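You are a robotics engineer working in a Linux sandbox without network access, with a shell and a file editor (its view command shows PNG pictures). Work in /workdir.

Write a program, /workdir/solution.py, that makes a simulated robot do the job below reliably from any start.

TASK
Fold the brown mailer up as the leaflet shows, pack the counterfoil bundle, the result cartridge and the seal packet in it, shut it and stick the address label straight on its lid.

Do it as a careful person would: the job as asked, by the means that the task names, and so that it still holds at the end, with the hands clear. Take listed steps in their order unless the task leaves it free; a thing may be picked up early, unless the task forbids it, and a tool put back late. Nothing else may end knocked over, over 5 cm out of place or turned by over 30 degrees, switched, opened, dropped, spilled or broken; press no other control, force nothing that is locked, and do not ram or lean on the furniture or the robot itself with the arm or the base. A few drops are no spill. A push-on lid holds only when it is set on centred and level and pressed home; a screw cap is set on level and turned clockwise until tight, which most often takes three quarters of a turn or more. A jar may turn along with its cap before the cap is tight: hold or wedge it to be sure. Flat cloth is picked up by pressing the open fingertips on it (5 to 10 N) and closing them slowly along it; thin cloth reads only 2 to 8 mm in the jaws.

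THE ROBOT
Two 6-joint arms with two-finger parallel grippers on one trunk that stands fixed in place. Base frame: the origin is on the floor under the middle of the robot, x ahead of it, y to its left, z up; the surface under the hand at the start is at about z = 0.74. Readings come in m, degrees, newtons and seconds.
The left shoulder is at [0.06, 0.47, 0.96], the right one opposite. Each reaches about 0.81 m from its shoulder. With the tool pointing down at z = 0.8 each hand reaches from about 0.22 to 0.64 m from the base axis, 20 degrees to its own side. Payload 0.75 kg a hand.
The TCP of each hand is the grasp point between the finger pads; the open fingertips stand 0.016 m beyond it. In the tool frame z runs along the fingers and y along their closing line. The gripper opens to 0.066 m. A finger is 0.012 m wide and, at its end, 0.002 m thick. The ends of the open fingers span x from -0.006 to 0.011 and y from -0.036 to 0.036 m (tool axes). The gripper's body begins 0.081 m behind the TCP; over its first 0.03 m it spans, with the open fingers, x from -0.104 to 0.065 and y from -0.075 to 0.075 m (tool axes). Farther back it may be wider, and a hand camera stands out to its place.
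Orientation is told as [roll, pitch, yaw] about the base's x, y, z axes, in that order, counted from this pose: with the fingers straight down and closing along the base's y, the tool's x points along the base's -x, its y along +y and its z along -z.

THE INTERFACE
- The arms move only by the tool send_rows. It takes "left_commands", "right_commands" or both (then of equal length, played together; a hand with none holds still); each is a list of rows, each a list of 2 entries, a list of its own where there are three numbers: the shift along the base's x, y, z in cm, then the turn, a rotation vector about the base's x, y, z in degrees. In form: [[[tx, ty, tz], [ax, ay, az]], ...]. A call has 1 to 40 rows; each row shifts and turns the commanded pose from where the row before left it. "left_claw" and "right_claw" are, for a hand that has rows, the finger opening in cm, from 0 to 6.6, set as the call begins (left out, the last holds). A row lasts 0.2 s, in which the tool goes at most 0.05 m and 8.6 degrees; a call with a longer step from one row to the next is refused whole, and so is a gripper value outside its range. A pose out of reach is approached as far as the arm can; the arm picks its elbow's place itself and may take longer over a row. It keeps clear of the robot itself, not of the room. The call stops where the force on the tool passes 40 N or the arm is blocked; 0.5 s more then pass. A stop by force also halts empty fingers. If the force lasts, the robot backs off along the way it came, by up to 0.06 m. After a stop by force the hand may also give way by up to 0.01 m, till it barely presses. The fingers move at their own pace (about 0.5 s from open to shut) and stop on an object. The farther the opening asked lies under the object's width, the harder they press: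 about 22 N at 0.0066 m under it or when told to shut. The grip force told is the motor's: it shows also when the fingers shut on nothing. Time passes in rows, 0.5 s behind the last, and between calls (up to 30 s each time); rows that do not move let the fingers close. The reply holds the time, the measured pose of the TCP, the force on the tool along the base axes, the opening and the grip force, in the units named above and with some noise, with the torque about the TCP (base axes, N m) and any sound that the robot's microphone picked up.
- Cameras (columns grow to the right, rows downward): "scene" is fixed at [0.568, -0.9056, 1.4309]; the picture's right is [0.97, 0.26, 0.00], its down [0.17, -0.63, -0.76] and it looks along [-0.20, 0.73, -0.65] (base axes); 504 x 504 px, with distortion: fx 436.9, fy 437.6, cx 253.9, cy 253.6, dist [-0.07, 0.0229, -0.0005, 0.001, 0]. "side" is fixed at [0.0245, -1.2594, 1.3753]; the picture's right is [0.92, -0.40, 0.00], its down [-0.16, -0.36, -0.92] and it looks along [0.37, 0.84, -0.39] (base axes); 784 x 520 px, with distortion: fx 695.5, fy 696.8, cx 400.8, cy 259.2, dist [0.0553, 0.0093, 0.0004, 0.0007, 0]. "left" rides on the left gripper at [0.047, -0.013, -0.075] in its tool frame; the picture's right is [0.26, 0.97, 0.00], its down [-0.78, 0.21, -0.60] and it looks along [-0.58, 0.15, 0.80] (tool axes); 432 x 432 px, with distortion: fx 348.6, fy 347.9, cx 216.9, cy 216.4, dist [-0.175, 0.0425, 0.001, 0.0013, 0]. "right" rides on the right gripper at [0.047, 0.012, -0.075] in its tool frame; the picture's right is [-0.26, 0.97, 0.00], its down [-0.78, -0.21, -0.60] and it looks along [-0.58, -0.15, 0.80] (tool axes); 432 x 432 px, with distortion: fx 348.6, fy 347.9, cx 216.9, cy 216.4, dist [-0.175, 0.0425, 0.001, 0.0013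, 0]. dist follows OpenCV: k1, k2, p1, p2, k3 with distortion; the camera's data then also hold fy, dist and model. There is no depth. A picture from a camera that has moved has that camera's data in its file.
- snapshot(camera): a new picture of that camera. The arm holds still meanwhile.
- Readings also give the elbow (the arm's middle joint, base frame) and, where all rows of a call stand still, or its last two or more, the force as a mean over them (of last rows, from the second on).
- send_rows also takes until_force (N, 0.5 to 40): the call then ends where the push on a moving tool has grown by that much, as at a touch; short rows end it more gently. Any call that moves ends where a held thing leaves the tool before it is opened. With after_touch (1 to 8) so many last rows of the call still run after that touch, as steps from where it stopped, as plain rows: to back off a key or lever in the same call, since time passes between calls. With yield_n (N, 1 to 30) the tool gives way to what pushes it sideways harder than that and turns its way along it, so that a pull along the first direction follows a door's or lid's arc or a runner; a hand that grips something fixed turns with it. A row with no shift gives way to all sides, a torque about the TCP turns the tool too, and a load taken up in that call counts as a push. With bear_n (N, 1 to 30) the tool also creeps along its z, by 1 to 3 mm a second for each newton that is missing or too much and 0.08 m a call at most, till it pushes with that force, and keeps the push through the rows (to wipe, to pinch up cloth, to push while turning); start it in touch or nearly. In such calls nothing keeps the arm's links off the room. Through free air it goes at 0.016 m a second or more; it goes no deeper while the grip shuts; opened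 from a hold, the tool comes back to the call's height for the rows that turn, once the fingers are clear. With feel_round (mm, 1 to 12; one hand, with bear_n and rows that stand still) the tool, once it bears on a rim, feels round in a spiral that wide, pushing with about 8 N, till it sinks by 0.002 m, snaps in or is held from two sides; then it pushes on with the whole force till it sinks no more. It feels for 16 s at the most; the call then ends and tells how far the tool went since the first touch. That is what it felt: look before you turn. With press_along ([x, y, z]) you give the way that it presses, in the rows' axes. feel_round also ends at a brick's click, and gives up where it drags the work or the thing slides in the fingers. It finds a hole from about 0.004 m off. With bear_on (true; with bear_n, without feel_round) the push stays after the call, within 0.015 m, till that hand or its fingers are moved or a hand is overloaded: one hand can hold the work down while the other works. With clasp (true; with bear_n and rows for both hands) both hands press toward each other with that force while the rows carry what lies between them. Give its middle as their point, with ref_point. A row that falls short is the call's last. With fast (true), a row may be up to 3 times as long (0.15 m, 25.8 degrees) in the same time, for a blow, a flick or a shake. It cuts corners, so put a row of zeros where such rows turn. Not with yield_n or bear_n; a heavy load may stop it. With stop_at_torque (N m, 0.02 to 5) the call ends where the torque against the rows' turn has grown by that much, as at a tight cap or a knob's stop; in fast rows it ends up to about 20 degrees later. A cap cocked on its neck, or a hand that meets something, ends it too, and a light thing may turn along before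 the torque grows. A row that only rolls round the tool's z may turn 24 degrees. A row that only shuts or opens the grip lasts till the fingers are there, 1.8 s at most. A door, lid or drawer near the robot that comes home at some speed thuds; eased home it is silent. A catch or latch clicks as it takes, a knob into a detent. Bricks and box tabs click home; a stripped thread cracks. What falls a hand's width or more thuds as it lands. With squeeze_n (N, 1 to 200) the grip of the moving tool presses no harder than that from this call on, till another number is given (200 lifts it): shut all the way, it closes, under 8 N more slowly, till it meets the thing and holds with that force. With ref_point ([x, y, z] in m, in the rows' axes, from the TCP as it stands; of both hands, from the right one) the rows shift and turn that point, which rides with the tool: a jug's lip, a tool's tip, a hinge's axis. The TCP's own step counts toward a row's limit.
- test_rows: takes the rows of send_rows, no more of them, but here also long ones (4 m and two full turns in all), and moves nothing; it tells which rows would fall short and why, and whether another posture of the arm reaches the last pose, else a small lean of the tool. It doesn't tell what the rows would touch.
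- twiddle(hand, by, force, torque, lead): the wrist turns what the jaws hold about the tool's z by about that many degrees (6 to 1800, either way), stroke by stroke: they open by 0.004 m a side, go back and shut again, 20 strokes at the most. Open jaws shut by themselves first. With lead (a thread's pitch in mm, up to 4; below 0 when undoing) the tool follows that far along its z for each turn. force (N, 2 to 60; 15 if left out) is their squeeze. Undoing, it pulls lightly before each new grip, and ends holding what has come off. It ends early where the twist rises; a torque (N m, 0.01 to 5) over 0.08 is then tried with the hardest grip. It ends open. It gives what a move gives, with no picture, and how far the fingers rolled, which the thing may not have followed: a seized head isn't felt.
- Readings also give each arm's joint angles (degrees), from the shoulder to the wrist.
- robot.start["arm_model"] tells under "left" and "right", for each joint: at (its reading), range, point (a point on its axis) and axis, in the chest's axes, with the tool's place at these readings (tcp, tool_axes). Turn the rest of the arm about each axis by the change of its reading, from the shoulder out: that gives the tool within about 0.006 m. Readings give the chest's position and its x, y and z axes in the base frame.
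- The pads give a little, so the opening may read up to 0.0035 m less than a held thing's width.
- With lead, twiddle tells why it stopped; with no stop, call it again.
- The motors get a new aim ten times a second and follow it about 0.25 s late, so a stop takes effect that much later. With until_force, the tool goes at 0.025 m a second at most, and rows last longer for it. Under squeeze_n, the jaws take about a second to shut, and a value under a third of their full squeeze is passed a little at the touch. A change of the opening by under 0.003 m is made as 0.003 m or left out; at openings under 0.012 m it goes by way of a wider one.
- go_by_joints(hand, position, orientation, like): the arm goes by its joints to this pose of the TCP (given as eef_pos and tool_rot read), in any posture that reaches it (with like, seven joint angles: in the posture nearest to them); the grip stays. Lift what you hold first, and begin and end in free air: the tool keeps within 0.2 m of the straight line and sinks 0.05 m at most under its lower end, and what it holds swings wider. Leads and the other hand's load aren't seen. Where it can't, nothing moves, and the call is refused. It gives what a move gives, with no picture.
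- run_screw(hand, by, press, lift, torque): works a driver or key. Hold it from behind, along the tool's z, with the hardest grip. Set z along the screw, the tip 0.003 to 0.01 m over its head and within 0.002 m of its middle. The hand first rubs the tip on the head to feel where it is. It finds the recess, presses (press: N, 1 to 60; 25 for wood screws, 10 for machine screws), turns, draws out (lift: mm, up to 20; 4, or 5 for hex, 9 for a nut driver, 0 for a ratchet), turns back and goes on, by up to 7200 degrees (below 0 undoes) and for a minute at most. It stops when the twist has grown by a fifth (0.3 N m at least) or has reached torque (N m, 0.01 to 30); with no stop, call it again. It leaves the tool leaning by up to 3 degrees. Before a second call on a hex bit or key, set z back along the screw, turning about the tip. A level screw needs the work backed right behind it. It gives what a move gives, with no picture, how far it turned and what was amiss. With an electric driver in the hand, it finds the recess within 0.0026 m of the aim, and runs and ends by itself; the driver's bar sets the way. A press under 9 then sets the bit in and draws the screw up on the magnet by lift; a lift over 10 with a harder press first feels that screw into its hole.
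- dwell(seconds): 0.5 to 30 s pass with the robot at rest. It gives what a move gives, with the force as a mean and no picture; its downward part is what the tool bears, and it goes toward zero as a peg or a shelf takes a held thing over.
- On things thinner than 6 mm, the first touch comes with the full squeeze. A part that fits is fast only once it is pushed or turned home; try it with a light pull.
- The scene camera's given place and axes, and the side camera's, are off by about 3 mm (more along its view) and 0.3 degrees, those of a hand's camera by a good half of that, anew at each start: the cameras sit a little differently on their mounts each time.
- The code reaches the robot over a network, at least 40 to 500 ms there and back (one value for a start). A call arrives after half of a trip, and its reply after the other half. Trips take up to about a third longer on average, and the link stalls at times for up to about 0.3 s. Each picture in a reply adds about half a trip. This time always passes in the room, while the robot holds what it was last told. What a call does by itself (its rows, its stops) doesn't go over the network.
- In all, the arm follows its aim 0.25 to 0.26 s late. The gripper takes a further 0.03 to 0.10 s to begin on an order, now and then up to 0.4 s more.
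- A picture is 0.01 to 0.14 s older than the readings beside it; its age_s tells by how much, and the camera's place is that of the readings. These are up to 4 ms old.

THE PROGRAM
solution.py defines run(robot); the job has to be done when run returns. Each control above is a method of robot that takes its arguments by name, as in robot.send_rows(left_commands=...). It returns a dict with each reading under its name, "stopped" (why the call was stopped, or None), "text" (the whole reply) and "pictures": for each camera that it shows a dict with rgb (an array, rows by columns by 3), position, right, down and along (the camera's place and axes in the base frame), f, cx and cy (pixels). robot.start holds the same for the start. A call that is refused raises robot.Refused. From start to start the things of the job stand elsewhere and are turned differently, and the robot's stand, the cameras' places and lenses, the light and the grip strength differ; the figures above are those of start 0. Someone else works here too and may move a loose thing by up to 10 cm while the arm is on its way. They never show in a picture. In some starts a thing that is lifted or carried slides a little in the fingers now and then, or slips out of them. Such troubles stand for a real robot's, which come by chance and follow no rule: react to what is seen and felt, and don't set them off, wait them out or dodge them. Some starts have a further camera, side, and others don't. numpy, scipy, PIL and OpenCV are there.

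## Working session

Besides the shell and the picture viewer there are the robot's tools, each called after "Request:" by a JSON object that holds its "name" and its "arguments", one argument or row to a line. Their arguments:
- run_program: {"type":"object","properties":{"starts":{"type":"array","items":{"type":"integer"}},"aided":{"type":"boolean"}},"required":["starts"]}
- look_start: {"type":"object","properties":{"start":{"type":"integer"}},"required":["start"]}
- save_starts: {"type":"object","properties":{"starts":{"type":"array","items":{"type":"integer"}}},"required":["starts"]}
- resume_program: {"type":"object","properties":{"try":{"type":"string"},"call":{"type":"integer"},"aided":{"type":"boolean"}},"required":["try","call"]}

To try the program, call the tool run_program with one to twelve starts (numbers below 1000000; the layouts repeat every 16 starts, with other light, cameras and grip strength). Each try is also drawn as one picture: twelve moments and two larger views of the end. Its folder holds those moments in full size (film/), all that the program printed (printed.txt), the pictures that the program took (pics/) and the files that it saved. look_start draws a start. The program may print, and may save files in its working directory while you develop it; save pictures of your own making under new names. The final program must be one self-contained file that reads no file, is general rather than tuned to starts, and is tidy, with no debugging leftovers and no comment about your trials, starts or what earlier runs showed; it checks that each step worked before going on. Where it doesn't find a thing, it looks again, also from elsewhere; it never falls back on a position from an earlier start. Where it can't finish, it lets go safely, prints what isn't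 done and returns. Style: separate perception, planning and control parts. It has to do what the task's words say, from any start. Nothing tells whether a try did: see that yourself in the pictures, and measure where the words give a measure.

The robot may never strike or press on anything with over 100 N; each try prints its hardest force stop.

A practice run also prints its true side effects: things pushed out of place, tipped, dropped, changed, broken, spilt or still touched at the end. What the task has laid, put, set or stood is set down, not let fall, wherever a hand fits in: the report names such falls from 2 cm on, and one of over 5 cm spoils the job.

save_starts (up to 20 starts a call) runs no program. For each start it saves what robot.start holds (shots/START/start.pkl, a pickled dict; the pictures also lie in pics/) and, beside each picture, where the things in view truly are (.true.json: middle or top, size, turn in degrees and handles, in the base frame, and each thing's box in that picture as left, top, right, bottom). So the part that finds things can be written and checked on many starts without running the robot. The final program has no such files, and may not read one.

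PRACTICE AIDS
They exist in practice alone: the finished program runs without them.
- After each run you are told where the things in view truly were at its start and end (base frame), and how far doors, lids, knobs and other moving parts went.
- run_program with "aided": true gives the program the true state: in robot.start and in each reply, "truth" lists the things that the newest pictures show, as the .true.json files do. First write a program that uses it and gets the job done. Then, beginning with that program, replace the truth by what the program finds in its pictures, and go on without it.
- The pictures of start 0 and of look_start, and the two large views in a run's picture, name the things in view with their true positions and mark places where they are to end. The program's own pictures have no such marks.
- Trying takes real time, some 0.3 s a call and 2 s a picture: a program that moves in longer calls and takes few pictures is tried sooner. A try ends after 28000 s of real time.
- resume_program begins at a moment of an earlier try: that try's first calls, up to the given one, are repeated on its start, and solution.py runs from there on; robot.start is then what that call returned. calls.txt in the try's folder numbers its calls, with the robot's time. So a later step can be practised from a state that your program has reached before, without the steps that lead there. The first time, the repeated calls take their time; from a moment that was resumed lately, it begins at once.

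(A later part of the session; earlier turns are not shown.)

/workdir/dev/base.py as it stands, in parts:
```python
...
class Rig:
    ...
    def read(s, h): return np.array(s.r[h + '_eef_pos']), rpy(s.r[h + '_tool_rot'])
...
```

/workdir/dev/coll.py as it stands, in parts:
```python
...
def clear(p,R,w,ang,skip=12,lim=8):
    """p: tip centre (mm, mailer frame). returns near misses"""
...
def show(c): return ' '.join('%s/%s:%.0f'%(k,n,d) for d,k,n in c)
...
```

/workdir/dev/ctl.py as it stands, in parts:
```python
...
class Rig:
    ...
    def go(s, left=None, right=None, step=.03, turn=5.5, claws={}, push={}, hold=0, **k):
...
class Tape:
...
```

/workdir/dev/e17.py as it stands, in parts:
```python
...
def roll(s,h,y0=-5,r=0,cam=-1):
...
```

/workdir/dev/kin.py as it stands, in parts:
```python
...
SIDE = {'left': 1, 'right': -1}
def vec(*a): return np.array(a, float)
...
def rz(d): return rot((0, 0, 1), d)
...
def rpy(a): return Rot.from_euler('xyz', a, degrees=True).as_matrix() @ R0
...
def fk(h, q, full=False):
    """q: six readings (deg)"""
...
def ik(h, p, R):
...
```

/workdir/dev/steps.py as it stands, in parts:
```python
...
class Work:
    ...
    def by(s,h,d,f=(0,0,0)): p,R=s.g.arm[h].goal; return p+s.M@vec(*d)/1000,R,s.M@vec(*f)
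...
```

```bash
cd /workdir && cat dev/ctl.py && cat dev/steps.py && cat dev/e17.py
```

```text
TIP = vec(.004, 0, .016)
STIFF = vec(150, 275, 227, 60, 116, 60)
def log(*a):
    with open('log.txt', 'a') as f: print(*a, file=f)
class Unreachable(Exception): pass
class Arm:
    def __init__(s, h):
        s.h = h; s.dq = np.zeros(6); s.dz = 0.; s.lead = np.zeros(6); s.push = np.zeros(3); s.trim = np.zeros(6)
    def update(s, r):
        s.read = np.array(r[s.h + '_eef_pos']), rpy(r[s.h + '_tool_rot'])
        q = ik(s.h, *s.read); s.q = q if q is not None else np.delete(r[s.h + '_joint angles'], 2)
        s.F = np.array(r.get(s.h + '_mean force', r[s.h + '_contact_force'])); s.width = r[s.h + '_grip_width']
    def tip_of(s, q):
        p, R = fk(s.h, q + s.dq); return p + R @ (TIP + [0, 0, s.dz]), R
    @property
    def tip(s): return s.tip_of(s.q)
    def solve(s, pose):
        q = ik(s.h, pose[0] - pose[1] @ (TIP + [0, 0, s.dz]), pose[1])
        if q is None or abs(q[5]) > 172 or q[4] < 8: raise Unreachable(str((s.h, pose, q)))
        return q - s.dq
    def spin(s, a, b):
        d = rv((from_rv(swing(a[1], b[1])) @ a[1]).T @ b[1])[2]; want = -SIDE[s.h] * (s.solve(b)[5] - s.goal_q[5])
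        return d + 360 * np.round((want - d) / 360)
    def radius(s, q): return UP * np.sin(np.radians(q[1] + UA)) + FORE * np.sin(np.radians(q[1] + q[2]))
    def sag(s, q): return vec(0, 2.65 * s.radius(q), .2, 0, .1, 0)
    def band(s, q): return vec(.15, .77 + 1.6 * (s.radius(q) - .4), .39, .27, .2, .15)
    def aim(s, q, push):
        s.lead = np.clip(s.lead + (q - s.goal_q) / .1, -1, 1); s.goal_q = q; s.push = push
        load = np.degrees(jac(s.h, q, TIP)[:3].T @ push / STIFF)
        lead = np.clip(s.lead + load / .15, -1, 1) if s.stick else s.lead
        p, R = fk(s.h, q - s.sag(q) + s.band(q) * lead + load + s.trim)
        a = np.round((p - s.cmd[0]) * 100, 2); b = np.round(rv(R @ s.cmd[1].T), 1)
        s.cmd = s.cmd[0] + a / 100, from_rv(b) @ s.cmd[1]
        return [a.tolist(), b.tolist()]
    stick = False
    def resync(s):
        s.cmd = fk(s.h, s.q - s.sag(s.q)); s.goal = s.tip; s.goal_q = s.q; s.lead = np.zeros(6); s.push = np.zeros(3); s.trim = np.zeros(6)
def swing(A, B):
    n = np.cross(A[:, 2], B[:, 2]); k = np.linalg.norm(n)
    return n / max(k, 1e-12) * np.degrees(np.arctan2(k, A[:, 2] @ B[:, 2]))
def blend(a, b, t, spin): return a[0] + (b[0] - a[0]) * t, from_rv(swing(a[1], b[1]) * t) @ a[1] @ rz(spin * t)
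class Rig:
    def __init__(s, robot):
        s.robot = robot; s.off = 0; s.moved = []; s.seen = {}; s.n = 0; s.truth = {}; s.arm = {h: Arm(h) for h in SIDE}; s.L = s.arm['left']; s.R = s.arm['right']; s.take(robot.start); s.n = 0
        for a in s.arm.values(): a.resync()
    def take(s, r):
        s.n += 1
        for t in r.get('truth', []): s.truth[t['name'].replace('brown mailer ', '')] = t
        s.fresh = {t['name'].replace('brown mailer ', '') for t in r.get('truth', [])}
        if 'time' in r:
            s.r = r
            for a in s.arm.values(): a.update(r)
            extra = [l for l in r['text'].split('\n') if not l.startswith(('time', 'left_', 'right_', 'chest', 'left joints', 'right joints', 'stops so'))]
            if extra: log('   !!', s.n, extra)
    def anchor(s, h):
        a = s.arm[h]; p, R = fk(h, a.q - a.sag(a.q)); p = p.round(4); e = Rot.from_matrix(R @ R0).as_euler('xyz', degrees=True).round(1)
        s.take(s.robot.go_by_joints(hand=h, position=p.tolist(), orientation=e.tolist())); a.resync(); a.cmd = p, rpy(e)
    def go(s, left=None, right=None, step=.03, turn=5.5, claws={}, push={}, hold=0, **k):
        paths = {h: (v if isinstance(v, list) else [v]) for h, v in (('left', left), ('right', right)) if v is not None}
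        for h in claws: paths.setdefault(h, [s.arm[h].goal])
        rows = {h: [] for h in paths}; s.moved = list(paths)
        for i in range(max(len(v) for v in paths.values())):
            seg = {h: (s.arm[h].goal, v[min(i, len(v) - 1)]) for h, v in paths.items()}
            spin = {h: s.arm[h].spin(a, b) for h, (a, b) in seg.items()}
            n = int(max(1, *[np.ceil(max(np.linalg.norm(a[0] - b[0]) / step, np.hypot(np.linalg.norm(swing(a[1], b[1])), spin[h]) / turn) - 1e-6) for h, (a, b) in seg.items()]))
            want = {h: np.array(b[2] if len(b) > 2 else push.get(h, s.arm[h].push if left is None and right is None else (0, 0, 0)), float) for h, (a, b) in seg.items()}
            n = int(max(n, *[np.ceil(np.linalg.norm(s.arm[h].push - want[h]) / 4) for h in seg]))
            for h, (a, b) in seg.items():
                arm = s.arm[h]; f0 = arm.push; f1 = want[h]
                for t in np.arange(1, n + 1) / n:
                    arm.trim = arm.trim * np.exp(-np.linalg.norm(a[0] - b[0]) / n / .05)
                    rows[h].append(arm.aim(arm.solve(blend(a, b, t, spin[h])), f0 + (f1 - f0) * t))
                arm.goal = b[:2]
        for h in rows: rows[h] += [[[0, 0, 0], [0, 0, 0]]] * hold
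        parts = np.ceil(np.max([np.linalg.norm(v, axis=2) / (4.9, 8.5) for v in rows.values()], axis=(0, 2)) + 1e-9).astype(int)
        rows = {h: [(np.array(row) / n).tolist() for row, n in zip(v, parts) for _ in range(n)] for h, v in rows.items()}
        for i in range(0, len(next(iter(rows.values()))), 40):
            a = {h + '_commands': v[i:i + 40] for h, v in rows.items()}
            a.update({h + '_claw': v * 100 for h, v in claws.items()})
            s.take(s.robot.send_rows(**a, **k))
            if s.r['stopped'] or 'out of reach' in s.r['text']:
                for a in s.arm.values(): a.resync()
                s.state('stopped'); s.snap('scene'); raise RuntimeError(s.r['stopped'])
        return True
    def snap(s, cam, tag=''):
        r = s.robot.snapshot(camera=cam); s.take(r); p = dict(r['pictures'][cam])
        p.update(cam=cam, tag=tag, n=s.n, r={k: v for k, v in s.r.items() if k not in ('pictures', 'truth', 'arm_model')}, truth=dict(s.truth), fresh=s.fresh, dq={h: a.dq for h, a in s.arm.items()})
        pickle.dump(p, open('shot%03d.pkl' % s.n, 'wb'))
        return p
    def frame(s):
        m = s.truth['brown mailer']; return vec(*m['centre'][:2], .74), rz(m['yaw'])
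    def state(s, tag, off={}):
        O, M = s.frame(); o = '%d %s' % (s.n, tag); I = lambda v: ','.join('%d' % round(x) for x in v)
        for h, a in s.arm.items():
            p, R = a.tip
            if h not in s.moved: continue
            o += ' |%s %s e%s F%s w%.0f' % (h[0].upper(), I(M.T @ (p + R[:, 1] * off.get(h, s.off) - O) * 1000), I(M.T @ (p - a.goal[0]) * 1000), I(M.T @ a.F), a.width * 1000)
        m = s.truth['brown mailer']
        now = {''.join(w[0] for w in n.split()): round(t['now']) for n, t in sorted(s.truth.items()) if 'now' in t and n in s.fresh}
        for n in s.fresh:
            k = n.split()[1][0] + 'w' if n.endswith(' ear') else 0
            if k and k not in now and s.truth[n]['now'] > 60:
                p = M.T @ (np.array(s.truth[n]['centre']) - O) * 1000; now[k] = round(np.degrees(np.arctan2(p[2] - 1.5, abs(p[1]) - 51.5) - np.arctan2(23, 31.5)))
        now.update(box=I(np.array(m['centre']) * 1000) + ',%d' % m['yaw'], tilt=m['tilt'])
        log(o, '|', ' '.join('%s=%s' % kv for kv in now.items() if s.seen.get(kv[0], 0) != kv[1])); s.seen.update(now)

def cs(a): return np.cos(np.radians(a)),np.sin(np.radians(a))
def begin3(robot):
    g=Rig(robot); g.L.dq=vec(0.19,-0.84,0.7,0.63,-1.2,1.48); g.R.dq=vec(1.16,0.68,-0.63,-3.88,0.93,-0.57); g.L.dz=.0045
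    for h in SIDE: g.anchor(h)
    return g

class Tape:
    def __init__(s, robot, run=None, n=0):
        import glob
        s.robot = robot; s.Refused = robot.Refused; s.old = []; s.f = open('tape.pkl', 'wb')
        if run and robot.start.get('time', 1) > 0:
            f = open(glob.glob('/workdir/runs/%03d_*/tape.pkl' % run)[0], 'rb'); s.old = [pickle.load(f) for i in range(n + 1)]
        s.start = s.keep(s.old.pop(0) if s.old else dict(robot.start))
    def keep(s, r): pickle.dump(r, s.f); s.f.flush(); return r
    def __getattr__(s, name):
        def call(**k):
            if len(s.old) == 1: open('log.txt', 'w')
            return s.keep(s.old.pop(0) if s.old else getattr(s.robot, name)(**k))
        return call

def guard(f):
    def run(robot):
        import traceback
        try: f(robot)
        except Exception: log(traceback.format_exc()[-500:])
    return run
SX={'right':1,'left':-1}; OTHER={'right':'left','left':'right'}
def along_y(h,t,r=0): return rx(-r)@ry(SX[h]*t)@tool(vec(0,0,-1),x=vec(SX[h],0,0))
def along_x(h,t,r=0,cam=-1): return rx(-r)@ry(SX[h]*t)@tool(vec(0,0,-1),x=vec(0,cam,0))
X,Y,Z=np.eye(3)
def dirv(a): return vec(*cs(a))
def side_chain(a,knee,b=63.5,under=1.5):
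    return vec(88,1.5)+65*dirv(a)+7*dirv(a+knee/2)+b*dirv(a+knee)+under*dirv(a+knee-90)
class Work:
    def __init__(s,g): s.g=g; s.sync(); s.st=g.state
    def sync(s): s.O,s.M=s.g.frame()
    def at(s,p,R,side=None,w=66,f=(0,0,0)):
        p=vec(*p); s.g.off=0
        if side is not None: s.g.off=np.sign(R[:,1]@side)*w/2000; p=p-R[:,1]*s.g.off*1000
        return s.O+s.M@p/1000,s.M@R,s.M@vec(*f)
    def by(s,h,d,f=(0,0,0)): p,R=s.g.arm[h].goal; return p+s.M@vec(*d)/1000,R,s.M@vec(*f)
    def err(s,h): a=s.g.arm[h]; return s.M.T@(a.tip[0]-a.goal[0])*1000
    def go(s,h,path,claw=None,**k): s.g.go(**{h:path},claws={} if claw is None else {h:claw/1000},**k)
    def claw(s,h,w,**k): s.g.go(claws={h:w/1000},**k)
    def drag(s,dy):
        g=s.g; B=lambda y,z,f=0:{h:s.at((100*SX[h],y,z),along_x(h,22),f=-f*Z) for h in SIDE}
        g.go(**B(0,50),claws={'left':.012,'right':.012},turn=8); g.go(**B(0,14),step=.015); g.go(**B(0,5,5),step=.004)
        g.go(**B(dy,5,5),step=.008); g.go(**B(dy,90)); s.sync()
    def press(s,h,x,y,R,f=13,w=50):
        s.go(h,[s.at((x,y,110),R),s.at((x,y,12),R)],claw=w); s.go(h,s.at((x,y,5),R,f=-f*Z),step=.003)
    def up(s,h,d=(0,0,110)): s.go(h,[s.by(h,2*Z),s.by(h,12*Z),s.by(h,d)])
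    def scoop(s,h,hinge,way,L,R,N=12,top=33):
        F=lambda r,z,f=0*Z:s.at(hinge+way*r+Z*z,R,way,f=f)
        for attempt in range(3):
            s.go(h,[F(L+8,40 if attempt else 80),F(L+8,12)],claw=66); z=-2
            s.go(h,F(L+5,z,-3*Z),step=.004); z+=s.err(h)[2]; z0=z
            s.go(h,F(L-2,z,-N*way-3*Z),step=.003); z+=s.err(h)[2]; r=s.err(h)@way
            def P(a):
                c,n=cs(a); T=min(a/10,1.5); return F(L*c-2+r,z+L*n,-N*(way*c+Z*n)+T*(Z*c-way*n))
            s.go(h,[P(a) for a in (0,1.5,3,*np.linspace(5,top,12))],step=.005)
            e=s.err(h)@way; s.st('lift z%.1f %.1f r%.1f e%.1f'%(z0,z,r,e))
            s.go(h,F(L+10,z+L*cs(top)[1]+8)); N+=2
            if e>-8: break
    def overfold(s,h,hinge,way,L,R,top,lean,N=3):
        F=lambda r,z,f=0*Z:s.at(hinge+way*r+Z*z,R,way,f=f)
        def tip(a,N=0):
            c,n=cs(a); d=np.interp(a,(10,90),(7,12)); b=cs(max(a,90-lean)); return F(L*c+1.5*n-d*b[0],max(0,1.5+L*n-1.5*c-d*b[1]),-way*N*max(c,0))
        s.go(h,[F(L+10,12),F(L+8,-1,-Z)]+[tip(a,N) for a in (7,18,28,40,55,70,85)],step=.006)
        s.go(h,[tip(a) for a in np.linspace(97,top,8)],step=.012); s.st('top')
        s.go(h,[tip(a) for a in np.linspace(top-15,65,6)],step=.02); s.up(h,way*10+Z*50); s.st('rest')
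    def ear(s,h,sy):
        a=(h,vec(85*SX[h],74*sy,0),vec(SX[h],0,0),48)
        s.sync(); s.scoop(*a,along_x(h,16)); s.sync(); s.overfold(*a,along_x(h,25),176,25)
    def start_side(s,h,top=55):
        way=X*SX[h]; s.sync(); s.scoop(h,vec(138.5*SX[h],-20,0),way,85,along_x(h,16),top=38)
        R=along_x(h,25); F=lambda p,f=0:s.at((SX[h]*p[0],-20,max(p[1],-1)),R,way,f=-f*way); s.sync()
        s.go(h,[F((233,12)),F((230,-1))]+[F(side_chain(a,.8*a)-9*dirv(max(65,1.8*a)),2) for a in (2,*np.linspace(5,top,8))],step=.008); s.st('side')
        s.go(h,[F(side_chain(a,.8*a)-9*dirv(max(65,1.8*a))) for a in (top-10,top-20)]+[F((235,70)),F((235,130))]); s.st('rest')
    def on_ear(s,h,sy,a,R,f=0,u=33,v=36):
        c,n=cs(a); return s.at((SX[h]*85,sy*(51.5+v*c-u*n),1.5+v*n+u*c),R,f=f*vec(0,-sy*np.sin(np.radians(2*a))*.7,-a/90))
def flat_stage(s):
    g=s.g; s.drag(60)
    for h in SIDE:
        o=OTHER[h]; s.go(h,s.at((150*SX[h],0,130),along_x(h,12)),claw=66); s.sync(); s.press(o,40*SX[o],0,along_y(o,25)); g.snap('scene')
        s.ear(h,1); s.ear(h,-1); s.start_side(h); s.up(o,(0,0,130))
    g.snap('scene'); s.sync()
def twisted(s,h,make,R):
    for w in range(0,50,2):
        pose=make(R@rz(SX[h]*w))
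        try:
            if -167<s.g.arm[h].solve(pose)[5]<100: return pose
        except Unreachable: pass
def roll(s,h,y0=-5,r=0,cam=-1):
    sx=SX[h]; g=s.g
    B=lambda p,t,w,f=0*Z:twisted(s,h,lambda R:s.at((sx*p[0],y0,p[1]),R,-sx*X,w,f),along_x(h,t,r,cam))
    def poke(a): k=max(15,.3*a); return B(side_chain(a,k)-13*dirv(max(84,a+k))+(2.5,0),30,16)
    s.go(h,[B((235,130),30,16),B((235,50),30,16),poke(20)],claw=16); s.go(h,[poke(a) for a in (30,40,50,60,70,80,88)],step=.012); s.st('poked')
    for k,b,t,m in ((55,50,30,4),(70,50,30,3),(90,48,30,2),(105,46,26,1),(120,44,21,0),(135,42,16,0),(147,40,11,0),(158,40,7,0),(168,40,3,0)):
        p=side_chain(90,k,b); w=min(66,(89.5+m-p[0])/cs(t)[0])
        s.go(h,B(p,t,w),claw=w,step=.006); s.st('knee %d'%k)
        assert g.truth[h+' outer wall']['now']<115
    s.go(h,s.at((sx*84.5,y0,24),along_x(h,0,r,cam)),claw=0,hold=3); s.st('shut')
    g.snap('scene'); g.snap(h)
    s.go(h,s.by(h,-2*Z,-8*Z)); s.st('down'); s.go(h,s.by(h,2*Z))
    s.claw(h,20); s.st('open'); s.claw(h,50); s.st('open'); s.up(h)
def stroke(s,sy,a0,a1,r0,r1,v=10):
    g=s.g
    def P(h,a,f=0,up=0,u=40):
        c,n=cs(a); return s.at((85*SX[h],sy*(51.5+v*c-u*n),1.5+v*n+u*c+up),along_x(h,0,np.interp(a,(a0,a1 if sy<0 else 35),(r0,r1)),sy),f=-f*Z)
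    both=lambda f,**k:g.go(**{h:f(h) for h in SIDE},**k)
    s.sync(); both(lambda h:[P(h,a0,0,70),P(h,a0)],claws={h:.03 for h in SIDE}); g.go(claws={h:0 for h in SIDE}); s.st('pinched')
    for a in np.linspace(a0,a1,4 if sy<0 else 6)[1:]:
        both(lambda h:[P(h,b,2+b/(11 if sy<0 else 8)) for b in (a-8,a)],step=.003,turn=3); s.st(round(a))
    return P,both
@guard
def run(robot):
    g=begin3(Tape(robot,28,68)); s=Work(g); st=g.state; flat_stage(s)
    g.go(**{h:s.at((170*SX[h],0,140),along_x(h,0)) for h in SIDE})
    for sy,a0,a1,r0,r1 in ((-1,0,55,-30,25),(-1,25,85,-35,25)):
        P,both=stroke(s,sy,a0,a1,r0,r1); a=.55*(a1-10); both(lambda h:[P(h,b) for b in np.linspace(a1,a,4)]); g.go(claws={h:.03 for h in SIDE}); both(lambda h:P(h,a,0,70)); st('rest')
    g.go(**{h:[s.at((130*SX[h],0,140),along_x(h,0,0,c)) for c in (-1,1)] for h in SIDE},turn=8)
    P,both=stroke(s,1,0,90,10,-22,13); s.go('left',P('left',90,16)); s.go('right',P('right',88)); s.claw('right',30); s.up('right'); st('one hand'); g.snap('scene'); s.sync()
    roll(s,'right',-15,-3,1); st('end'); g.snap('scene')
```

```bash
cd /workdir && cat dev/kin.py dev/box.py dev/coll.py dev/mock.py dev/view.py; cat lg mk.sh; cat runs/036_start3/log.txt | tail -30; ls runs/036_start3 runs/036_start3/pics runs/036_start3/film
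```

```text
import numpy as np, cv2, pickle
from scipy.spatial.transform import Rotation as Rot
np.set_printoptions(precision=4, suppress=True, linewidth=200)
R0 = np.diag([-1., 1., -1.])
SIDE = {'left': 1, 'right': -1}
def vec(*a): return np.array(a, float)
def unit(v):
    v = np.asarray(v, float); return v / np.linalg.norm(v)
def rot(axis, deg): return Rot.from_rotvec(unit(axis) * np.radians(deg)).as_matrix()
def rx(d): return rot((1, 0, 0), d)
def ry(d): return rot((0, 1, 0), d)
def rz(d): return rot((0, 0, 1), d)
def rv(R): return np.degrees(Rot.from_matrix(R).as_rotvec())
def from_rv(v): return Rot.from_rotvec(np.radians(v)).as_matrix()
def rpy(a): return Rot.from_euler('xyz', a, degrees=True).as_matrix() @ R0
def tool(z, y=None, x=None):
    z = unit(z)
    if y is not None:
        y = unit(y - z * np.dot(y, z)); x = np.cross(y, z)
    else:
        x = unit(x - z * np.dot(x, z)); y = np.cross(z, x)
    return np.column_stack([x, y, z])
UP = np.hypot(.05955, .3); UA = np.degrees(np.arctan2(.05955, .3)); FORE = .3; HANDL = .1997
def fk(h, q, full=False):
    """q: six readings (deg)"""
    s = -SIDE[h]
    p = vec(.06, .47 * SIDE[h], .96); R = rz(s * q[0]); P = [p]; A = [vec(0, 0, s), R[:, 1]]; P.append(p)
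    R = R @ ry(q[1]); p = p + R @ vec(.05955, 0, .3); P.append(p); A.append(R[:, 1])
    R = R @ ry(q[2] - 90); p = p + R @ vec(.3, 0, 0); P.append(p); A.append(s * R[:, 0])
    R = R @ rx(s * q[3]); P.append(p); A.append(R[:, 1])
    R = R @ ry(q[4]); P.append(p); A.append(s * R[:, 0])
    R = R @ rx(s * q[5]); p = p + R @ vec(HANDL, 0, 0)
    R = R @ ry(90)
    return (p, R, np.array(P), np.array(A)) if full else (p, R)
def ik(h, p, R):
    s = -SIDE[h]
    w = p - R[:, 2] * HANDL - vec(.06, .47 * SIDE[h], .96)
    a = np.degrees(np.arctan2(w[1], w[0])); r = np.hypot(w[0], w[1]); d = np.linalg.norm(w)
    if d > UP + FORE: return None
    g = np.degrees(np.arccos((UP**2 + d * d - FORE**2) / (2 * UP * d))); e = np.degrees(np.arccos((UP**2 + FORE**2 - d * d) / (2 * UP * FORE)))
    q1 = np.degrees(np.arctan2(r, w[2])) - g - UA; q2 = 180 - e + UA
    M = (rz(a) @ ry(q1 + q2 - 90)).T @ R @ ry(-90)
    q4 = np.degrees(np.arccos(np.clip(M[0, 0], -1, 1))); q3 = np.degrees(np.arctan2(M[1, 0], -M[2, 0])); q5 = np.degrees(np.arctan2(M[0, 1], M[0, 2]))
    return vec(s * a, q1, q2, s * q3, q4, s * q5)
def proj_cam(p, d):
    x = d[..., 0] / d[..., 2]; y = d[..., 1] / d[..., 2]; k1, k2, p1, p2, k3 = p['dist']; r = x * x + y * y; g = 1 + k1 * r + k2 * r * r + k3 * r**3
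    return np.stack([p['f'] * (x * g + 2 * p1 * x * y + p2 * (r + 2 * x * x)) + p['cx'], p['fy'] * (y * g + p1 * (r + 2 * y * y) + 2 * p2 * x * y) + p['cy']], -1)
def cam_pose(p): return np.array(p['position'], float), np.column_stack([p['right'], p['down'], p['along']])
def proj(p, P):
    c, R = cam_pose(p); return proj_cam(p, (P - c) @ R)

def jac(h,q,at=None):
    p,R,P,A=fk(h,q,True)
    if at is not None: p=p+R@at
    return np.vstack([np.cross(A,p-P).T,A.T])
def mirrored(half): return half + [(-x, y) for x, y in half[::-1]]
CARD = {
    'base': (None, (0, 0), (0, 1), mirrored([(88, 51.5), (88, -51.5)])),
    'front': ('base', (0, -51.5), (0, -1), mirrored([(85, -51.5), (85, -116.5), (11, -116.5), (8, -109), (3, -106)])),
    'back': ('base', (0, 51.5), (0, 1), mirrored([(85, 116.5), (85, 51.5)])),
    'lid': ('back', (0, 116.5), (0, 1), mirrored([(77, 216.3), (77, 116.5)])),
    'tuck': ('lid', (0, 216.3), (0, 1), mirrored([(55, 277), (64, 274.5), (70.5, 268), (73, 259), (73, 216.3)])),
}
for k, sx in (('R', 1), ('L', -1)):
    for name, parent, x, outline in (
            ('fear', 'front', 85, [(85, -54), (129, -54), (133, -58), (133, -98), (106, -114), (85, -114)]),
            ('bear', 'back', 85, [(85, 114), (106, 114), (133, 98), (133, 58), (129, 54), (85, 54)]),
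            ('wing', 'lid', 77, [(77, 209.8), (133, 190), (133, 162), (126, 150), (117, 139), (105, 129.5), (92, 123), (77, 119.5)]),
            ('outer', 'base', 88, [(88, 51.5), (153, 51.5), (153, -51.5), (88, -51.5)]),
            ('top', 'outer' + k, 153, [(153, 48), (160, 48), (160, -48), (153, -48)]),
            ('inner', 'top' + k, 160, [(160, 48), (223.5, 46), (223.5, -46), (160, -48)])):
        CARD[name + k] = (parent, (sx * x, 0), (sx, 0), [(sx * a, b) for a, b in outline[::sx]])
def panel_frames(angles):
    out = {}
    for name, (parent, at, way, _) in CARD.items():
        R, t = out[parent] if parent else (np.eye(3), vec(0, 0, 1.5))
        H = rot((way[1], -way[0], 0), angles.get(name, 0)); at = vec(*at, 0)
        out[name] = R @ H, t + R @ (at - H @ at)
    return out
exec(open('/workdir/dev/kin.py').read()); exec(open('/workdir/dev/box.py').read())
def cs(a): return np.cos(np.radians(a)),np.sin(np.radians(a))
def frustum(z0,x0,y0,z1,x1,y1,ds=3):
    P=[]
    for t in np.linspace(0,1,int(abs(z1-z0)/ds)+2):
        x=np.array(x0)*(1-t)+np.array(x1)*t; y=np.array(y0)*(1-t)+np.array(y1)*t
        X,Y=np.meshgrid(np.linspace(*x,int(abs(x[1]-x[0])/ds)+2),np.linspace(*y,int(abs(y[1]-y[0])/ds)+2)); m=np.ones(X.shape,bool)
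        if 0<t<1: m[1:-1,1:-1]=0
        P.append(np.c_[X[m],Y[m],X[m]*0+z0+(z1-z0)*t])
    return np.vstack(P)
def block(x,y,z): return frustum(z[0],x,y,z[1],x,y,4)
FING=np.vstack([frustum(16,(-1,9),(0,2.5),-42,(-26,28),(0,26)),block((-26,28),(0,26),(-42,-62))])
BODY={'rail':block((-15,20),(-75,75),(-62,-95)),'plate':block((-30,35),(-50,50),(-81,-95)),'cam':block((42,67),(-25,25),(-63,-87)),'dummy':block((-110,-72),(-23,23),(-92,-138)),'motor':block((-72,25),(-25,25),(-95,-135)),'wrist':block((-35,35),(-35,35),(-135,-230))}
def parts(w):
    d=dict(BODY); d['f+']=FING+[0,w/2,0]; d['f-']=FING*[1,-1,1]-[0,w/2,0]; return d
def polydist(Q,poly):
    poly=np.array(poly,float); a=poly; b=np.roll(poly,-1,0); e=b-a; d=Q[:,None,:2]-a
    t=np.clip((d*e).sum(2)/(e*e).sum(1),0,1); dist=np.linalg.norm(d-t[...,None]*e,axis=2).min(1)
    with np.errstate(all='ignore'): ins=(((a[:,1]>Q[:,1:2])!=(b[:,1]>Q[:,1:2]))&(Q[:,:1]<a[:,0]+e[:,0]*(Q[:,1:2]-a[:,1])/e[:,1])).sum(1)%2==1
    return np.hypot(np.where(ins,0,dist),Q[:,2])-1.5
def cloud(p,R,w,skip=0): return {k:(v[v[:,2]<=16-skip]-[4,0,16])@R.T+p for k,v in parts(w).items()}
def clear(p,R,w,ang,skip=12,lim=8):
    """p: tip centre (mm, mailer frame). returns near misses"""
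    Fr=panel_frames(ang); out=[]
    for k,P in cloud(p,R,w,skip).items():
        if P[:,2].min()<lim: out.append((P[:,2].min(),k,'table'))
        for n,(A,t) in Fr.items():
            Q=(P-t)@A; Q=Q[abs(Q[:,2])<lim+1.5]
            if len(Q):
                d=polydist(Q,CARD[n][3]).min()
                if d<lim: out.append((d,k,n))
    return sorted(out)
def show(c): return ' '.join('%s/%s:%.0f'%(k,n,d) for d,k,n in c)
MM=rz(-90); OO=vec(.39,0,.74)
def joints(h,p,R):
    R=MM@R; q=ik(h,OO+MM@p/1000-R@vec(.004,0,.016),R)
    return None if q is None else q.round()
from scipy.spatial import cKDTree
def apart(a,b): return cKDTree(np.vstack(list(cloud(*a).values()))).query(np.vstack(list(cloud(*b).values()))[::3],distance_upper_bound=30)[0].min()
import sys,os,pickle,json,glob,runpy,copy
exec(open('/workdir/dev/coll.py').read())
os.makedirs('/workdir/tmp/mock',exist_ok=True); os.chdir('/workdir/tmp/mock'); os.system('rm -f *')
DQ={'left':vec(0.19,-0.84,0.7,0.63,-1.2,1.48),'right':vec(1.16,0.68,-0.63,-3.88,0.93,-0.57)}
class Robot:
    class Refused(Exception): pass
    def __init__(s,n=3):
        s.start=pickle.load(open('/workdir/shots/%d/start.pkl'%n,'rb')); s.T=[t for f in glob.glob('/workdir/shots/%d/pics/*.true.json'%n) for t in json.load(open(f))['things']]
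        for t in s.T:
            if t['name']=='brown mailer': t['centre'][0]=.365
        s.start['truth']=s.T; s.t=0; s.n=0
        s.p={h:np.array(s.start[h+'_eef_pos']) for h in SIDE}; s.R={h:rpy(s.start[h+'_tool_rot']) for h in SIDE}; s.w={h:.066 for h in SIDE}
    def reply(s):
        r={k:v for k,v in s.start.items() if k!='pictures'}; s.t+=.8; s.n+=1; r.update(text='',stopped=None,time=s.t); r['text']='time'
        for h in SIDE: r.update({h+'_eef_pos':s.p[h],h+'_tool_rot':Rot.from_matrix(s.R[h]@R0).as_euler('xyz',degrees=True),h+'_grip_width':s.w[h]})
        return r
    def send_rows(s,**k):
        for h in SIDE: s.w[h]=k.get(h+'_claw',s.w[h]*100)/100
        d=99
        for i in range(max(len(k.get(h+'_commands',[])) for h in SIDE)):
            for h in SIDE:
                if h+'_commands' not in k: continue
                a,b=k[h+'_commands'][i]
                assert np.linalg.norm(a)<=5 and np.linalg.norm(b)<=8.6,(a,b)
                q0=ik(h,s.p[h],s.R[h]); s.p[h]=s.p[h]+np.array(a)/100; s.R[h]=from_rv(b)@s.R[h]; q=ik(h,s.p[h],s.R[h])
                if abs(q-q0).max()>22: print('fast joint',s.n,h,q0.round(),q.round())
            if i%2==0 and np.linalg.norm(s.p['left']-s.p['right'])<.25:
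                T={h:fk(h,ik(h,s.p[h],s.R[h])+DQ[h]) for h in SIDE}; d=min(d,apart(*[((p+R@vec(.004,0,.016))*1000,R,s.w[h]*1000) for h,(p,R) in T.items()]))
        for h in SIDE:
            if h+'_commands' in k:
                P=np.vstack(list(cloud((s.p[h]+s.R[h]@vec(.004,0,.016))*1000,s.R[h],s.w[h]*1000).values())); c=np.hypot(np.maximum(P[:,0]-172,0),np.maximum(P[:,2]-815,0)).min()
                if c<30: print('near platform',s.n,h,round(c))
        if d<8: print('hands near',s.n,round(d))
        s.t+=.2*max(len(k.get(h+'_commands',[])) for h in SIDE)
        return s.reply()
    def go_by_joints(s,hand,position,orientation,**k): s.p[hand]=np.array(position); s.R[hand]=rpy(orientation); return s.reply()
    def dwell(s,seconds): s.t+=seconds; return s.reply()
    def snapshot(s,camera): s.n+=1; return {'pictures':{camera:s.start['pictures'][camera]},'truth':s.T}
r=Robot(); G=runpy.run_path('/workdir/solution.py'); G['STIFF'][:]=1e9; G['Arm'].sag=G['Arm'].band=lambda s,q:np.zeros(6); G['run'](r); print('mock ok',r.n,'calls',round(r.t),'s')
import sys,glob,pickle,cv2,numpy as np
def shots(run):
    d=glob.glob('/workdir/runs/%03d_*'%int(run))[0]
    return [pickle.load(open(f,'rb')) for f in sorted(glob.glob(d+'/shot*.pkl'))]
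def bright(im):
    im=im[:,:,::-1].astype(np.float32)/255
    return np.ascontiguousarray((np.clip(im*1.15,0,1)**.7*255).astype(np.uint8))
def tile(ims,n,out='/workdir/tmp/a.png',size=None):
    if size: ims=[cv2.resize(i,size,interpolation=cv2.INTER_AREA if i.shape[1]>size[0] else cv2.INTER_CUBIC) for i in ims]
    while len(ims)%n: ims.append(ims[0]*0)
    cv2.imwrite(out,np.vstack([np.hstack(ims[i:i+n]) for i in range(0,len(ims),n)]))
cat $(ls -d /workdir/runs/* | tail -1)/log.txt
#!/bin/bash
cd /workdir; f=""; for a in "$@"; do f="$f dev/$a.py"; done; cat $f > solution.py; python3 -m py_compile solution.py
71 pinched |L -86,-62,42 e0,0,0 F1,0,3 w2 |R 84,-63,42 e0,-2,0 F-1,0,3 w2 | lfe=91 row=25 box=393,-1,742,-89
72 18 |L -85,-49,44 e1,-1,1 F-4,-4,7 w2 |R 84,-50,42 e0,-2,-1 F3,-2,3 w2 | fw=18 bw=1 box=393,-1,741,-89
73 37 |L -84,-37,41 e2,-1,2 F-5,-5,10 w2 |R 85,-37,37 e1,-2,-2 F4,-4,6 w2 | fw=36 rfe=90
74 55 |L -84,-25,35 e2,0,2 F-3,-5,12 w2 |R 85,-27,29 e1,-2,-4 F5,-6,7 w2 | lfe=89 rfe=91 fw=54
77 rest |L -87,-45,112 e0,-2,0 F1,0,-4 w30 |R 83,-45,112 e0,-2,0 F0,2,-4 w30 | fw=25 rfe=89 row=24 box=393,-2,742,-89
79 pinched |L -87,-44,40 e-1,-1,-2 F2,1,2 w2 |R 83,-46,42 e-1,-3,0 F-1,0,3 w2 | lfe=90 rfe=88 bw=0 box=392,-3,742,-89
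80 45 |L -86,-31,36 e0,-2,-1 F-3,-2,8 w2 |R 84,-32,36 e0,-3,-1 F2,-2,6 w2 | fw=45 rfe=89 bw=1 box=392,-3,741,-89
81 65 |L -85,-21,27 e1,-3,0 F-4,-4,10 w2 |R 85,-21,25 e1,-2,-3 F2,-4,7 w2 | fw=66 rfe=90
82 85 |L -84,-13,13 e2,-2,-2 F-2,-3,10 w2 |R 87,-14,8 e3,-2,-7 F4,-5,6 w2 | lfe=89 rfe=89 fw=90
85 rest |L -87,-32,108 e-1,-2,0 F1,1,-4 w30 |R 83,-30,108 e-1,0,0 F0,1,-3 w30 | fw=45 bw=0 box=390,-3,742,-89
88 pinched |L -84,65,42 e1,1,0 F0,0,2 w2 |R 86,63,40 e1,-2,-2 F-2,1,4 w2 | lbe=89 rbe=90
89 18 |L -85,53,43 e0,0,0 F7,7,0 w2 |R 85,51,43 e0,-2,-1 F-7,7,0 w2 | bw=16 lbe=88 rbe=89 box=388,-3,741,-89
90 36 |L -86,43,42 e-1,2,0 F5,5,1 w2 |R 84,40,42 e-1,-1,1 F-6,5,2 w2 | bw=31 box=387,-3,741,-89
91 54 |L -86,42,42 e-1,7,6 F6,6,6 w2 |R 85,39,42 e0,4,7 F-6,6,6 w2 | lbe=87 low=23 rbe=88 fw=43 bw=32 box=382,-3,741,-89
92 72 |L -84,20,22 e1,-7,-4 F1,-3,12 w3 |R 83,17,22 e-2,-9,-4 F0,-4,13 w3 | lbe=90 rbe=92 fw=45 bw=69 box=381,-3,741,-89
93 90 |L -87,12,5 e-1,-8,-9 F3,0,11 w2 |R 83,11,6 e-1,-10,-9 F-4,0,10 w2 | lbe=88 rbe=89 bw=91 box=381,-4,741,-89
97 one hand |R 84,17,127 e0,-3,1 F-1,0,-3 w30 | bw=92 llw=1 low=20 lwt=10 fw=43 box=382,-4,741,-89
100 poked |R 132,-17,121 e49,33,1 F25,-7,12 w13 | bw=93 lbe=91 low=19 riw=16 row=48 rwt=25 fw=44 box=404,14,746,-80 tilt=3
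   !! 101 ['stopped in row 3 (right hand): the arm was blocked; the commanded pose is now the measured one']
101 stopped |R 129,-18,128 e0,0,0 F0,3,-1 w56 | lbe=94 rwt=26 fw=45 box=411,21,749,-76 tilt=5
ef go(s,h,path,claw=None,**k): s.g.go(**{h:path},claws={} if claw is None else {h:claw/1000},**k)
                                    ~~~~~~^^^^^^^^^^^^^^^^^^^^^^^^^^^^^^^^^^^^^^^^^^^^^^^^^^^^^^^^^^^^
  File "solution.py", line 138, in go
    s.state('stopped'); s.snap('scene'); raise RuntimeError(s.r['stopped'])
                                         ^^^^^^^^^^^^^^^^^^^^^^^^^^^^^^^^^^
RuntimeError: stopped in row 3 (right hand): the arm was blocked; the commanded pose is now the measured one

runs/036_start3:
calls.txt
film
film.png
log.txt
pics
printed.txt
shot011.pkl
shot041.pkl
shot068.pkl
shot098.pkl
shot102.pkl
solution.py
tape.pkl

runs/036_start3/film:
00_153s.png
01_153s.png
02_163s.png
03_163s.png
04_172s.png
05_182s.png
06_193s.png
07_205s.png
08_210s.png
09_210s.png
10_219s.png
11_219s.png

runs/036_start3/pics:
091_scene.json
091_scene.png
126_scene.json
126_scene.png
130_scene.json
130_scene.png
```

View /workdir/runs/036_start3/film.png

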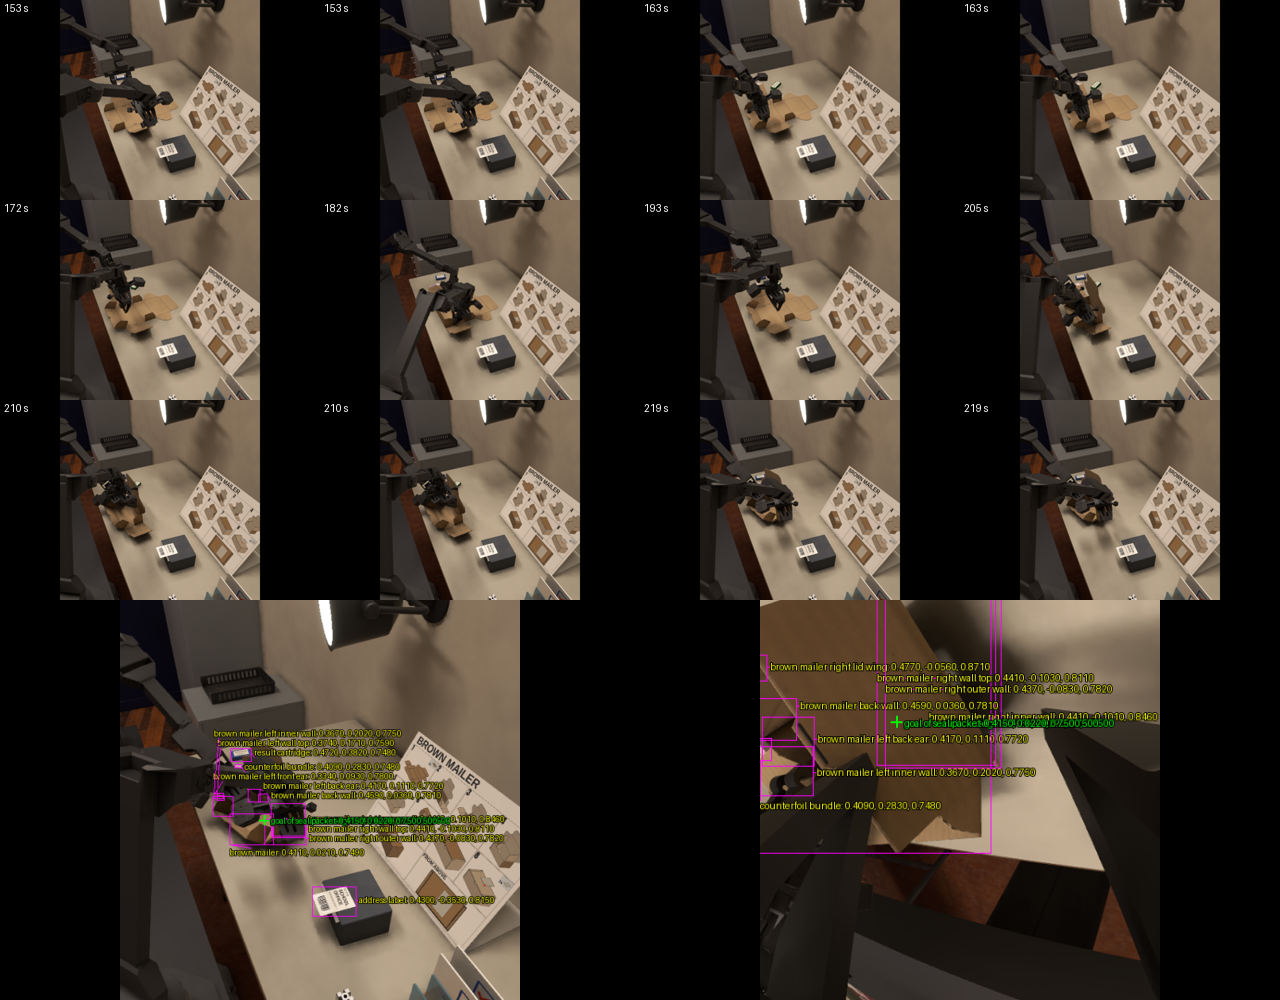

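```bash
cd /workdir && cat > tmp/c36.py <<'E'
exec(open('/workdir/dev/coll.py').read())
import glob
f=open('runs/036_start3/tape.pkl','rb'); T=[]
while True:
    try: T.append(pickle.load(f))
    except EOFError: break
DQ={'left':vec(0.19,-0.84,0.7,0.63,-1.2,1.48),'right':vec(1.16,0.68,-0.63,-3.88,0.93,-0.57)}
for n in (97,99,100):
    r=T[n]; tr={t['name'].replace('brown mailer ',''):t for t in r['truth']}
    m=tr['brown mailer']; O=vec(*m['centre'][:2],.74); M=rz(m['yaw'])
    ang=dict(front=44,back=92,fearR=89,fearL=89,bearR=89,bearL=89,outerR=tr.get('right outer wall',{}).get('now',24),topR=tr.get('right wall top',{}).get('now',11),innerR=tr.get('right inner wall',{}).get('now',4))
    print(n,ang,[ (k,t.get('now')) for k,t in tr.items() if 'lid' in k or 'tuck' in k])
    for h in SIDE:
        q=ik(h,np.array(r[h+'_eef_pos']),rpy(r[h+'_tool_rot'])); p,R=fk(h,q+DQ[h]); p=M.T@(p+R@vec(.004,0,.016)-O)*1000; R=M.T@R
        print(h,p.round(),q.round(),r[h+'_grip_width'],show(clear(p,R,r[h+'_grip_width']*1000,ang,skip=0)))
E
python3 tmp/c36.py; cat runs/036_start3/printed.txt | tail -20
```

```text
97 {'front': 44, 'back': 92, 'fearR': 89, 'fearL': 89, 'bearR': 89, 'bearL': 89, 'outerR': 24, 'topR': 11, 'innerR': 4} [('right lid wing', 0.0), ('lid', 0.3), ('tuck flap', 0.0), ('left lid wing', 0.9)]
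left [-87.  10.   9.] [  57.   41.   91.  -30.   42. -103.] 0.0021 f+/fearL:-1 f+/bearL:-1 f-/bearL:0 f-/fearL:0 f+/base:4 f-/base:4 f-/outerL:4 f+/outerL:5 cam/wingL:7 cam/lid:7 f+/table:7 f-/table:7
right [ 84.  17. 127.] [  55.   26.   90.  -19.   51. -112.] 0.0299 cam/tuck:-0
99 {'front': 44, 'back': 92, 'fearR': 89, 'fearL': 89, 'bearR': 89, 'bearL': 89, 'outerR': 14.9, 'topR': 14.9, 'innerR': 6.1} [('left lid wing', 0.9)]
left [-86.  11.   9.] [  57.   41.   91.  -30.   42. -103.] 0.0021 f+/fearL:-1 f+/bearL:-1 f-/bearL:-1 f-/fearL:0 f+/base:4 f-/base:4 f-/outerL:4 cam/wingL:5 f+/outerL:5 cam/lid:6 f+/table:7 f-/table:7
right [219. -24.  44.] [  24.   20.  126.   61.   30. -167.] 0.0154 f-/innerR:0
100 {'front': 44, 'back': 92, 'fearR': 89, 'fearL': 89, 'bearR': 89, 'bearL': 89, 'outerR': 48.3, 'topR': 25.3, 'innerR': 15.5} [('right lid wing', -0.1), ('left lid wing', 0.9)]
left [-85.  10.   8.] [  56.   41.   92.  -30.   43. -101.] 0.003 f-/bearL:-1 f+/fearL:-1 f+/bearL:-0 f-/fearL:2 cam/wingL:3 f+/base:4 f-/base:4 f-/outerL:4 f+/outerL:5 cam/lid:6 f+/table:7 f-/table:7
right [138. -19. 117.] [  35.   20.  106.   38.   36. -162.] 0.0131 f-/innerR:-1 f+/innerR:7
```

```bash
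cd /workdir && head -3 runs/036_start3/calls.txt | cut -c1-150; tail -6 runs/036_start3/calls.txt | cut -c1-150
python3 - <<'E'
s=open('/workdir/dev/e17.py').read()
s=s.replace("Tape(robot,28,68)","Tape(robot,36,98)").replace("    roll(s,'right',-15,-3,1)","    s.go('left',s.by('left',5*Z,-16*Z)); st('eased')\n    roll(s,'right',-15,-3,1)")
open('/workdir/dev/e18.py','w').write(s)
E
./mk.sh kin ctl steps e18
```

```text
1 0.8 s go_by_joints
2 1.6 s go_by_joints
3 4.4 s send_rows
97 210.1 s send_rows
98 210.3 s snapshot
99 213.7 s send_rows
100 217.5 s send_rows
101 218.6 s send_rows
102 218.7 s snapshot
```

Request:
{"name": "resume_program", "arguments": {
  "try": "036_start3",
  "call": 98,
  "aided": true
}}

```text
start 3: the program ran to its end; ended at 238 s after 21 calls; force stops 0; side effects: returns box left back ear is still touched; picture: runs/037_start3/film.png
truly, at the start (base frame, m): brown mailer middle [0.337, -0.001, 0.741], turned -89.0 degrees; counterfoil bundle middle [0.413, 0.277, 0.748], turned 15.0 degrees; brown mailer inside top [0.341, -0.001, 0.743], turned -89.0 degrees; result cartridge middle [0.472, 0.382, 0.748], turned -10.0 degrees; seal packet middle [0.528, 0.241, 0.748], turned 38.0 degrees; address label middle [0.43, -0.353, 0.815], turned -99.0 degrees; brown mailer left inner wall middle [0.334, 0.191, 0.741], turned to -0.0 degrees (shut 90.0, open 0.0); brown mailer right front ear middle [0.255, -0.11, 0.741], turned to -0.0 degrees (shut 90.0, open 0.0); brown mailer front wall middle [0.253, -0.002, 0.741], turned to -0.0 degrees (shut 90.0, open 0.0); brown mailer right outer wall middle [0.338, -0.122, 0.741], turned to -0.0 degrees (shut 90.0, open 0.0); brown mailer left wall top middle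 [0.335, 0.156, 0.741], turned to -0.0 degrees (shut 90.0, open 0.0); brown mailer right wall top middle [0.338, -0.158, 0.741], turned to -0.0 degrees (shut 90.0, open 0.0); brown mailer right inner wall middle [0.339, -0.193, 0.741], turned to -0.0 degrees (shut 90.0, open 0.0); brown mailer right back ear middle [0.42, -0.108, 0.741], turned to 0.0 degrees (shut 90.0, open 0.0); brown mailer left outer wall middle [0.335, 0.12, 0.741], turned to -0.0 degrees (shut 90.0, open 0.0); brown mailer left back ear middle [0.418, 0.107, 0.741], turned to 0.0 degrees (shut 90.0, open 0.0)
truly, at the end (base frame, m): brown mailer middle [0.382, -0.001, 0.741], turned -86.0 degrees; counterfoil bundle middle [0.409, 0.283, 0.748], turned 18.0 degrees; brown mailer inside top [0.386, 0.0, 0.743], turned -86.0 degrees; result cartridge middle [0.472, 0.382, 0.748], turned -10.0 degrees; seal packet middle [0.528, 0.241, 0.748], turned 38.0 degrees; address label middle [0.43, -0.353, 0.815], turned -99.0 degrees; brown mailer left back ear middle [0.405, 0.087, 0.772], turned to 86.3 degrees (shut 90.0, open 0.0); brown mailer left outer wall middle [0.374, 0.118, 0.752], turned to 19.0 degrees (shut 90.0, open 0.0); brown mailer left front ear middle [0.318, 0.081, 0.779], turned to 88.9 degrees (shut 90.0, open 0.0); brown mailer right inner wall middle [0.389, -0.103, 0.817], turned to 36.6 degrees (shut 90.0, open 0.0); brown mailer right lid wing middle [0.438, -0.098, 0.856], turned to -1.5 degrees (shut 90.0, open 0.0); brown mailer left inner wall middle [0.37, 0.181, 0.783], turned to 3.0 degrees (shut 90.0, open 0.0); brown mailer back wall middle [0.433, 0.003, 0.774], turned to 91.0 degrees (shut 90.0, open 0.0); brown mailer left lid wing middle [0.424, 0.103,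 0.856], turned to 0.9 degrees (shut 90.0, open 0.0); brown mailer right wall top middle [0.391, -0.129, 0.795], turned to 55.8 degrees (shut 90.0, open 0.0); brown mailer front wall middle [0.307, -0.006, 0.764], turned to 43.6 degrees (shut 90.0, open 0.0)
truly, parts that move: brown mailer left inner wall turns from 90 (shut) to 0 (open) degrees: -0 at the start, -0 to 3 on the way, 3 at the end; brown mailer right front ear turns from 90 (shut) to 0 (open) degrees: -0 at the start, -0 to 90.8 on the way, 88.8 at the end; brown mailer front wall turns from 90 (shut) to 0 (open) degrees: -0 at the start, -0 to 65.6 on the way, 43.6 at the end; brown mailer right outer wall turns from 90 (shut) to 0 (open) degrees: -0 at the start, -0 to 90.2 on the way, 88.6 at the end; brown mailer left wall top turns from 90 (shut) to 0 (open) degrees: -0 at the start, -0 to 10.6 on the way, 10.5 at the end; brown mailer right wall top turns from 90 (shut) to 0 (open) degrees: -0 at the start, -0 to 98.6 on the way, 55.8 at the end; brown mailer right inner wall turns from 90 (shut) to 0 (open) degrees: -0 at the start, -0 to 67.4 on the way, 36.6 at the end; brown mailer right back ear turns from 90 (shut) to 0 (open) degrees: 0 at the start, 0 to 91.5 on the way, 89.4 at the end
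```

```bash
cd /workdir && ./lg
```

```text
99 eased |L -88,11,5 e-6,-11,-14 F6,4,-1 w2 | bw=91 lbe=87 low=19 rbe=88 box=382,-1,741,-87
101 poked |R 78,-18,119 e2,0,-1 F4,-4,2 w16 | lbe=88 riw=10 rlw=-1 row=83 rwt=21 fw=46 box=382,1,741,-87
102 knee 55 |R 49,-16,104 e0,1,1 F3,-3,3 w56 | rbe=89 riw=18 rlw=-2 row=89 rwt=35 bw=92
103 knee 70 |R 41,-16,92 e-1,1,1 F3,-2,3 w63 | rbe=90 rfe=90 row=90 rwt=48
104 knee 90 |R 40,-16,73 e0,0,1 F-1,0,3 w63 | rbe=89 rfe=89 riw=17 row=87 rwt=73
105 knee 105 |R 42,-16,61 e0,0,1 F4,-3,3 w58 | row=86 rwt=88
106 knee 120 |R 47,-16,52 e0,1,3 F4,-3,4 w50 | rfe=88 riw=27 row=87 rwt=90
107 knee 135 |R 55,-17,43 e-1,0,2 F3,-2,3 w42 | riw=34 row=89 rwt=98 fw=45 bw=91 box=382,2,741,-87
108 knee 147 |R 61,-17,39 e-3,0,3 F2,-2,2 w32 | riw=45
109 knee 158 |R 67,-18,34 e-3,-1,2 F3,-3,3 w23 | fw=44 rfe=89 riw=61 rwt=99
110 knee 168 |R 71,-18,33 e-6,-1,5 F2,-3,5 w20 | riw=65 rwt=97
111 shut |R 80,-18,33 e-10,0,9 F1,-2,7 w20 | riw=66 rwt=96
114 down |R 80,-18,33 e-10,0,11 F1,-3,19 w19 | 
116 open |R 79,-21,32 e-8,-1,8 F-5,3,-1 w21 | lbe=86 bw=90 box=382,-1,742,-86
117 open |R 81,-21,31 e-6,-1,7 F-5,4,-1 w50 | riw=55 rwt=92 box=382,-1,741,-86
118 end |R 85,-23,136 e-1,-4,2 F-1,1,-2 w50 | bw=91 riw=37 rwt=56
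```

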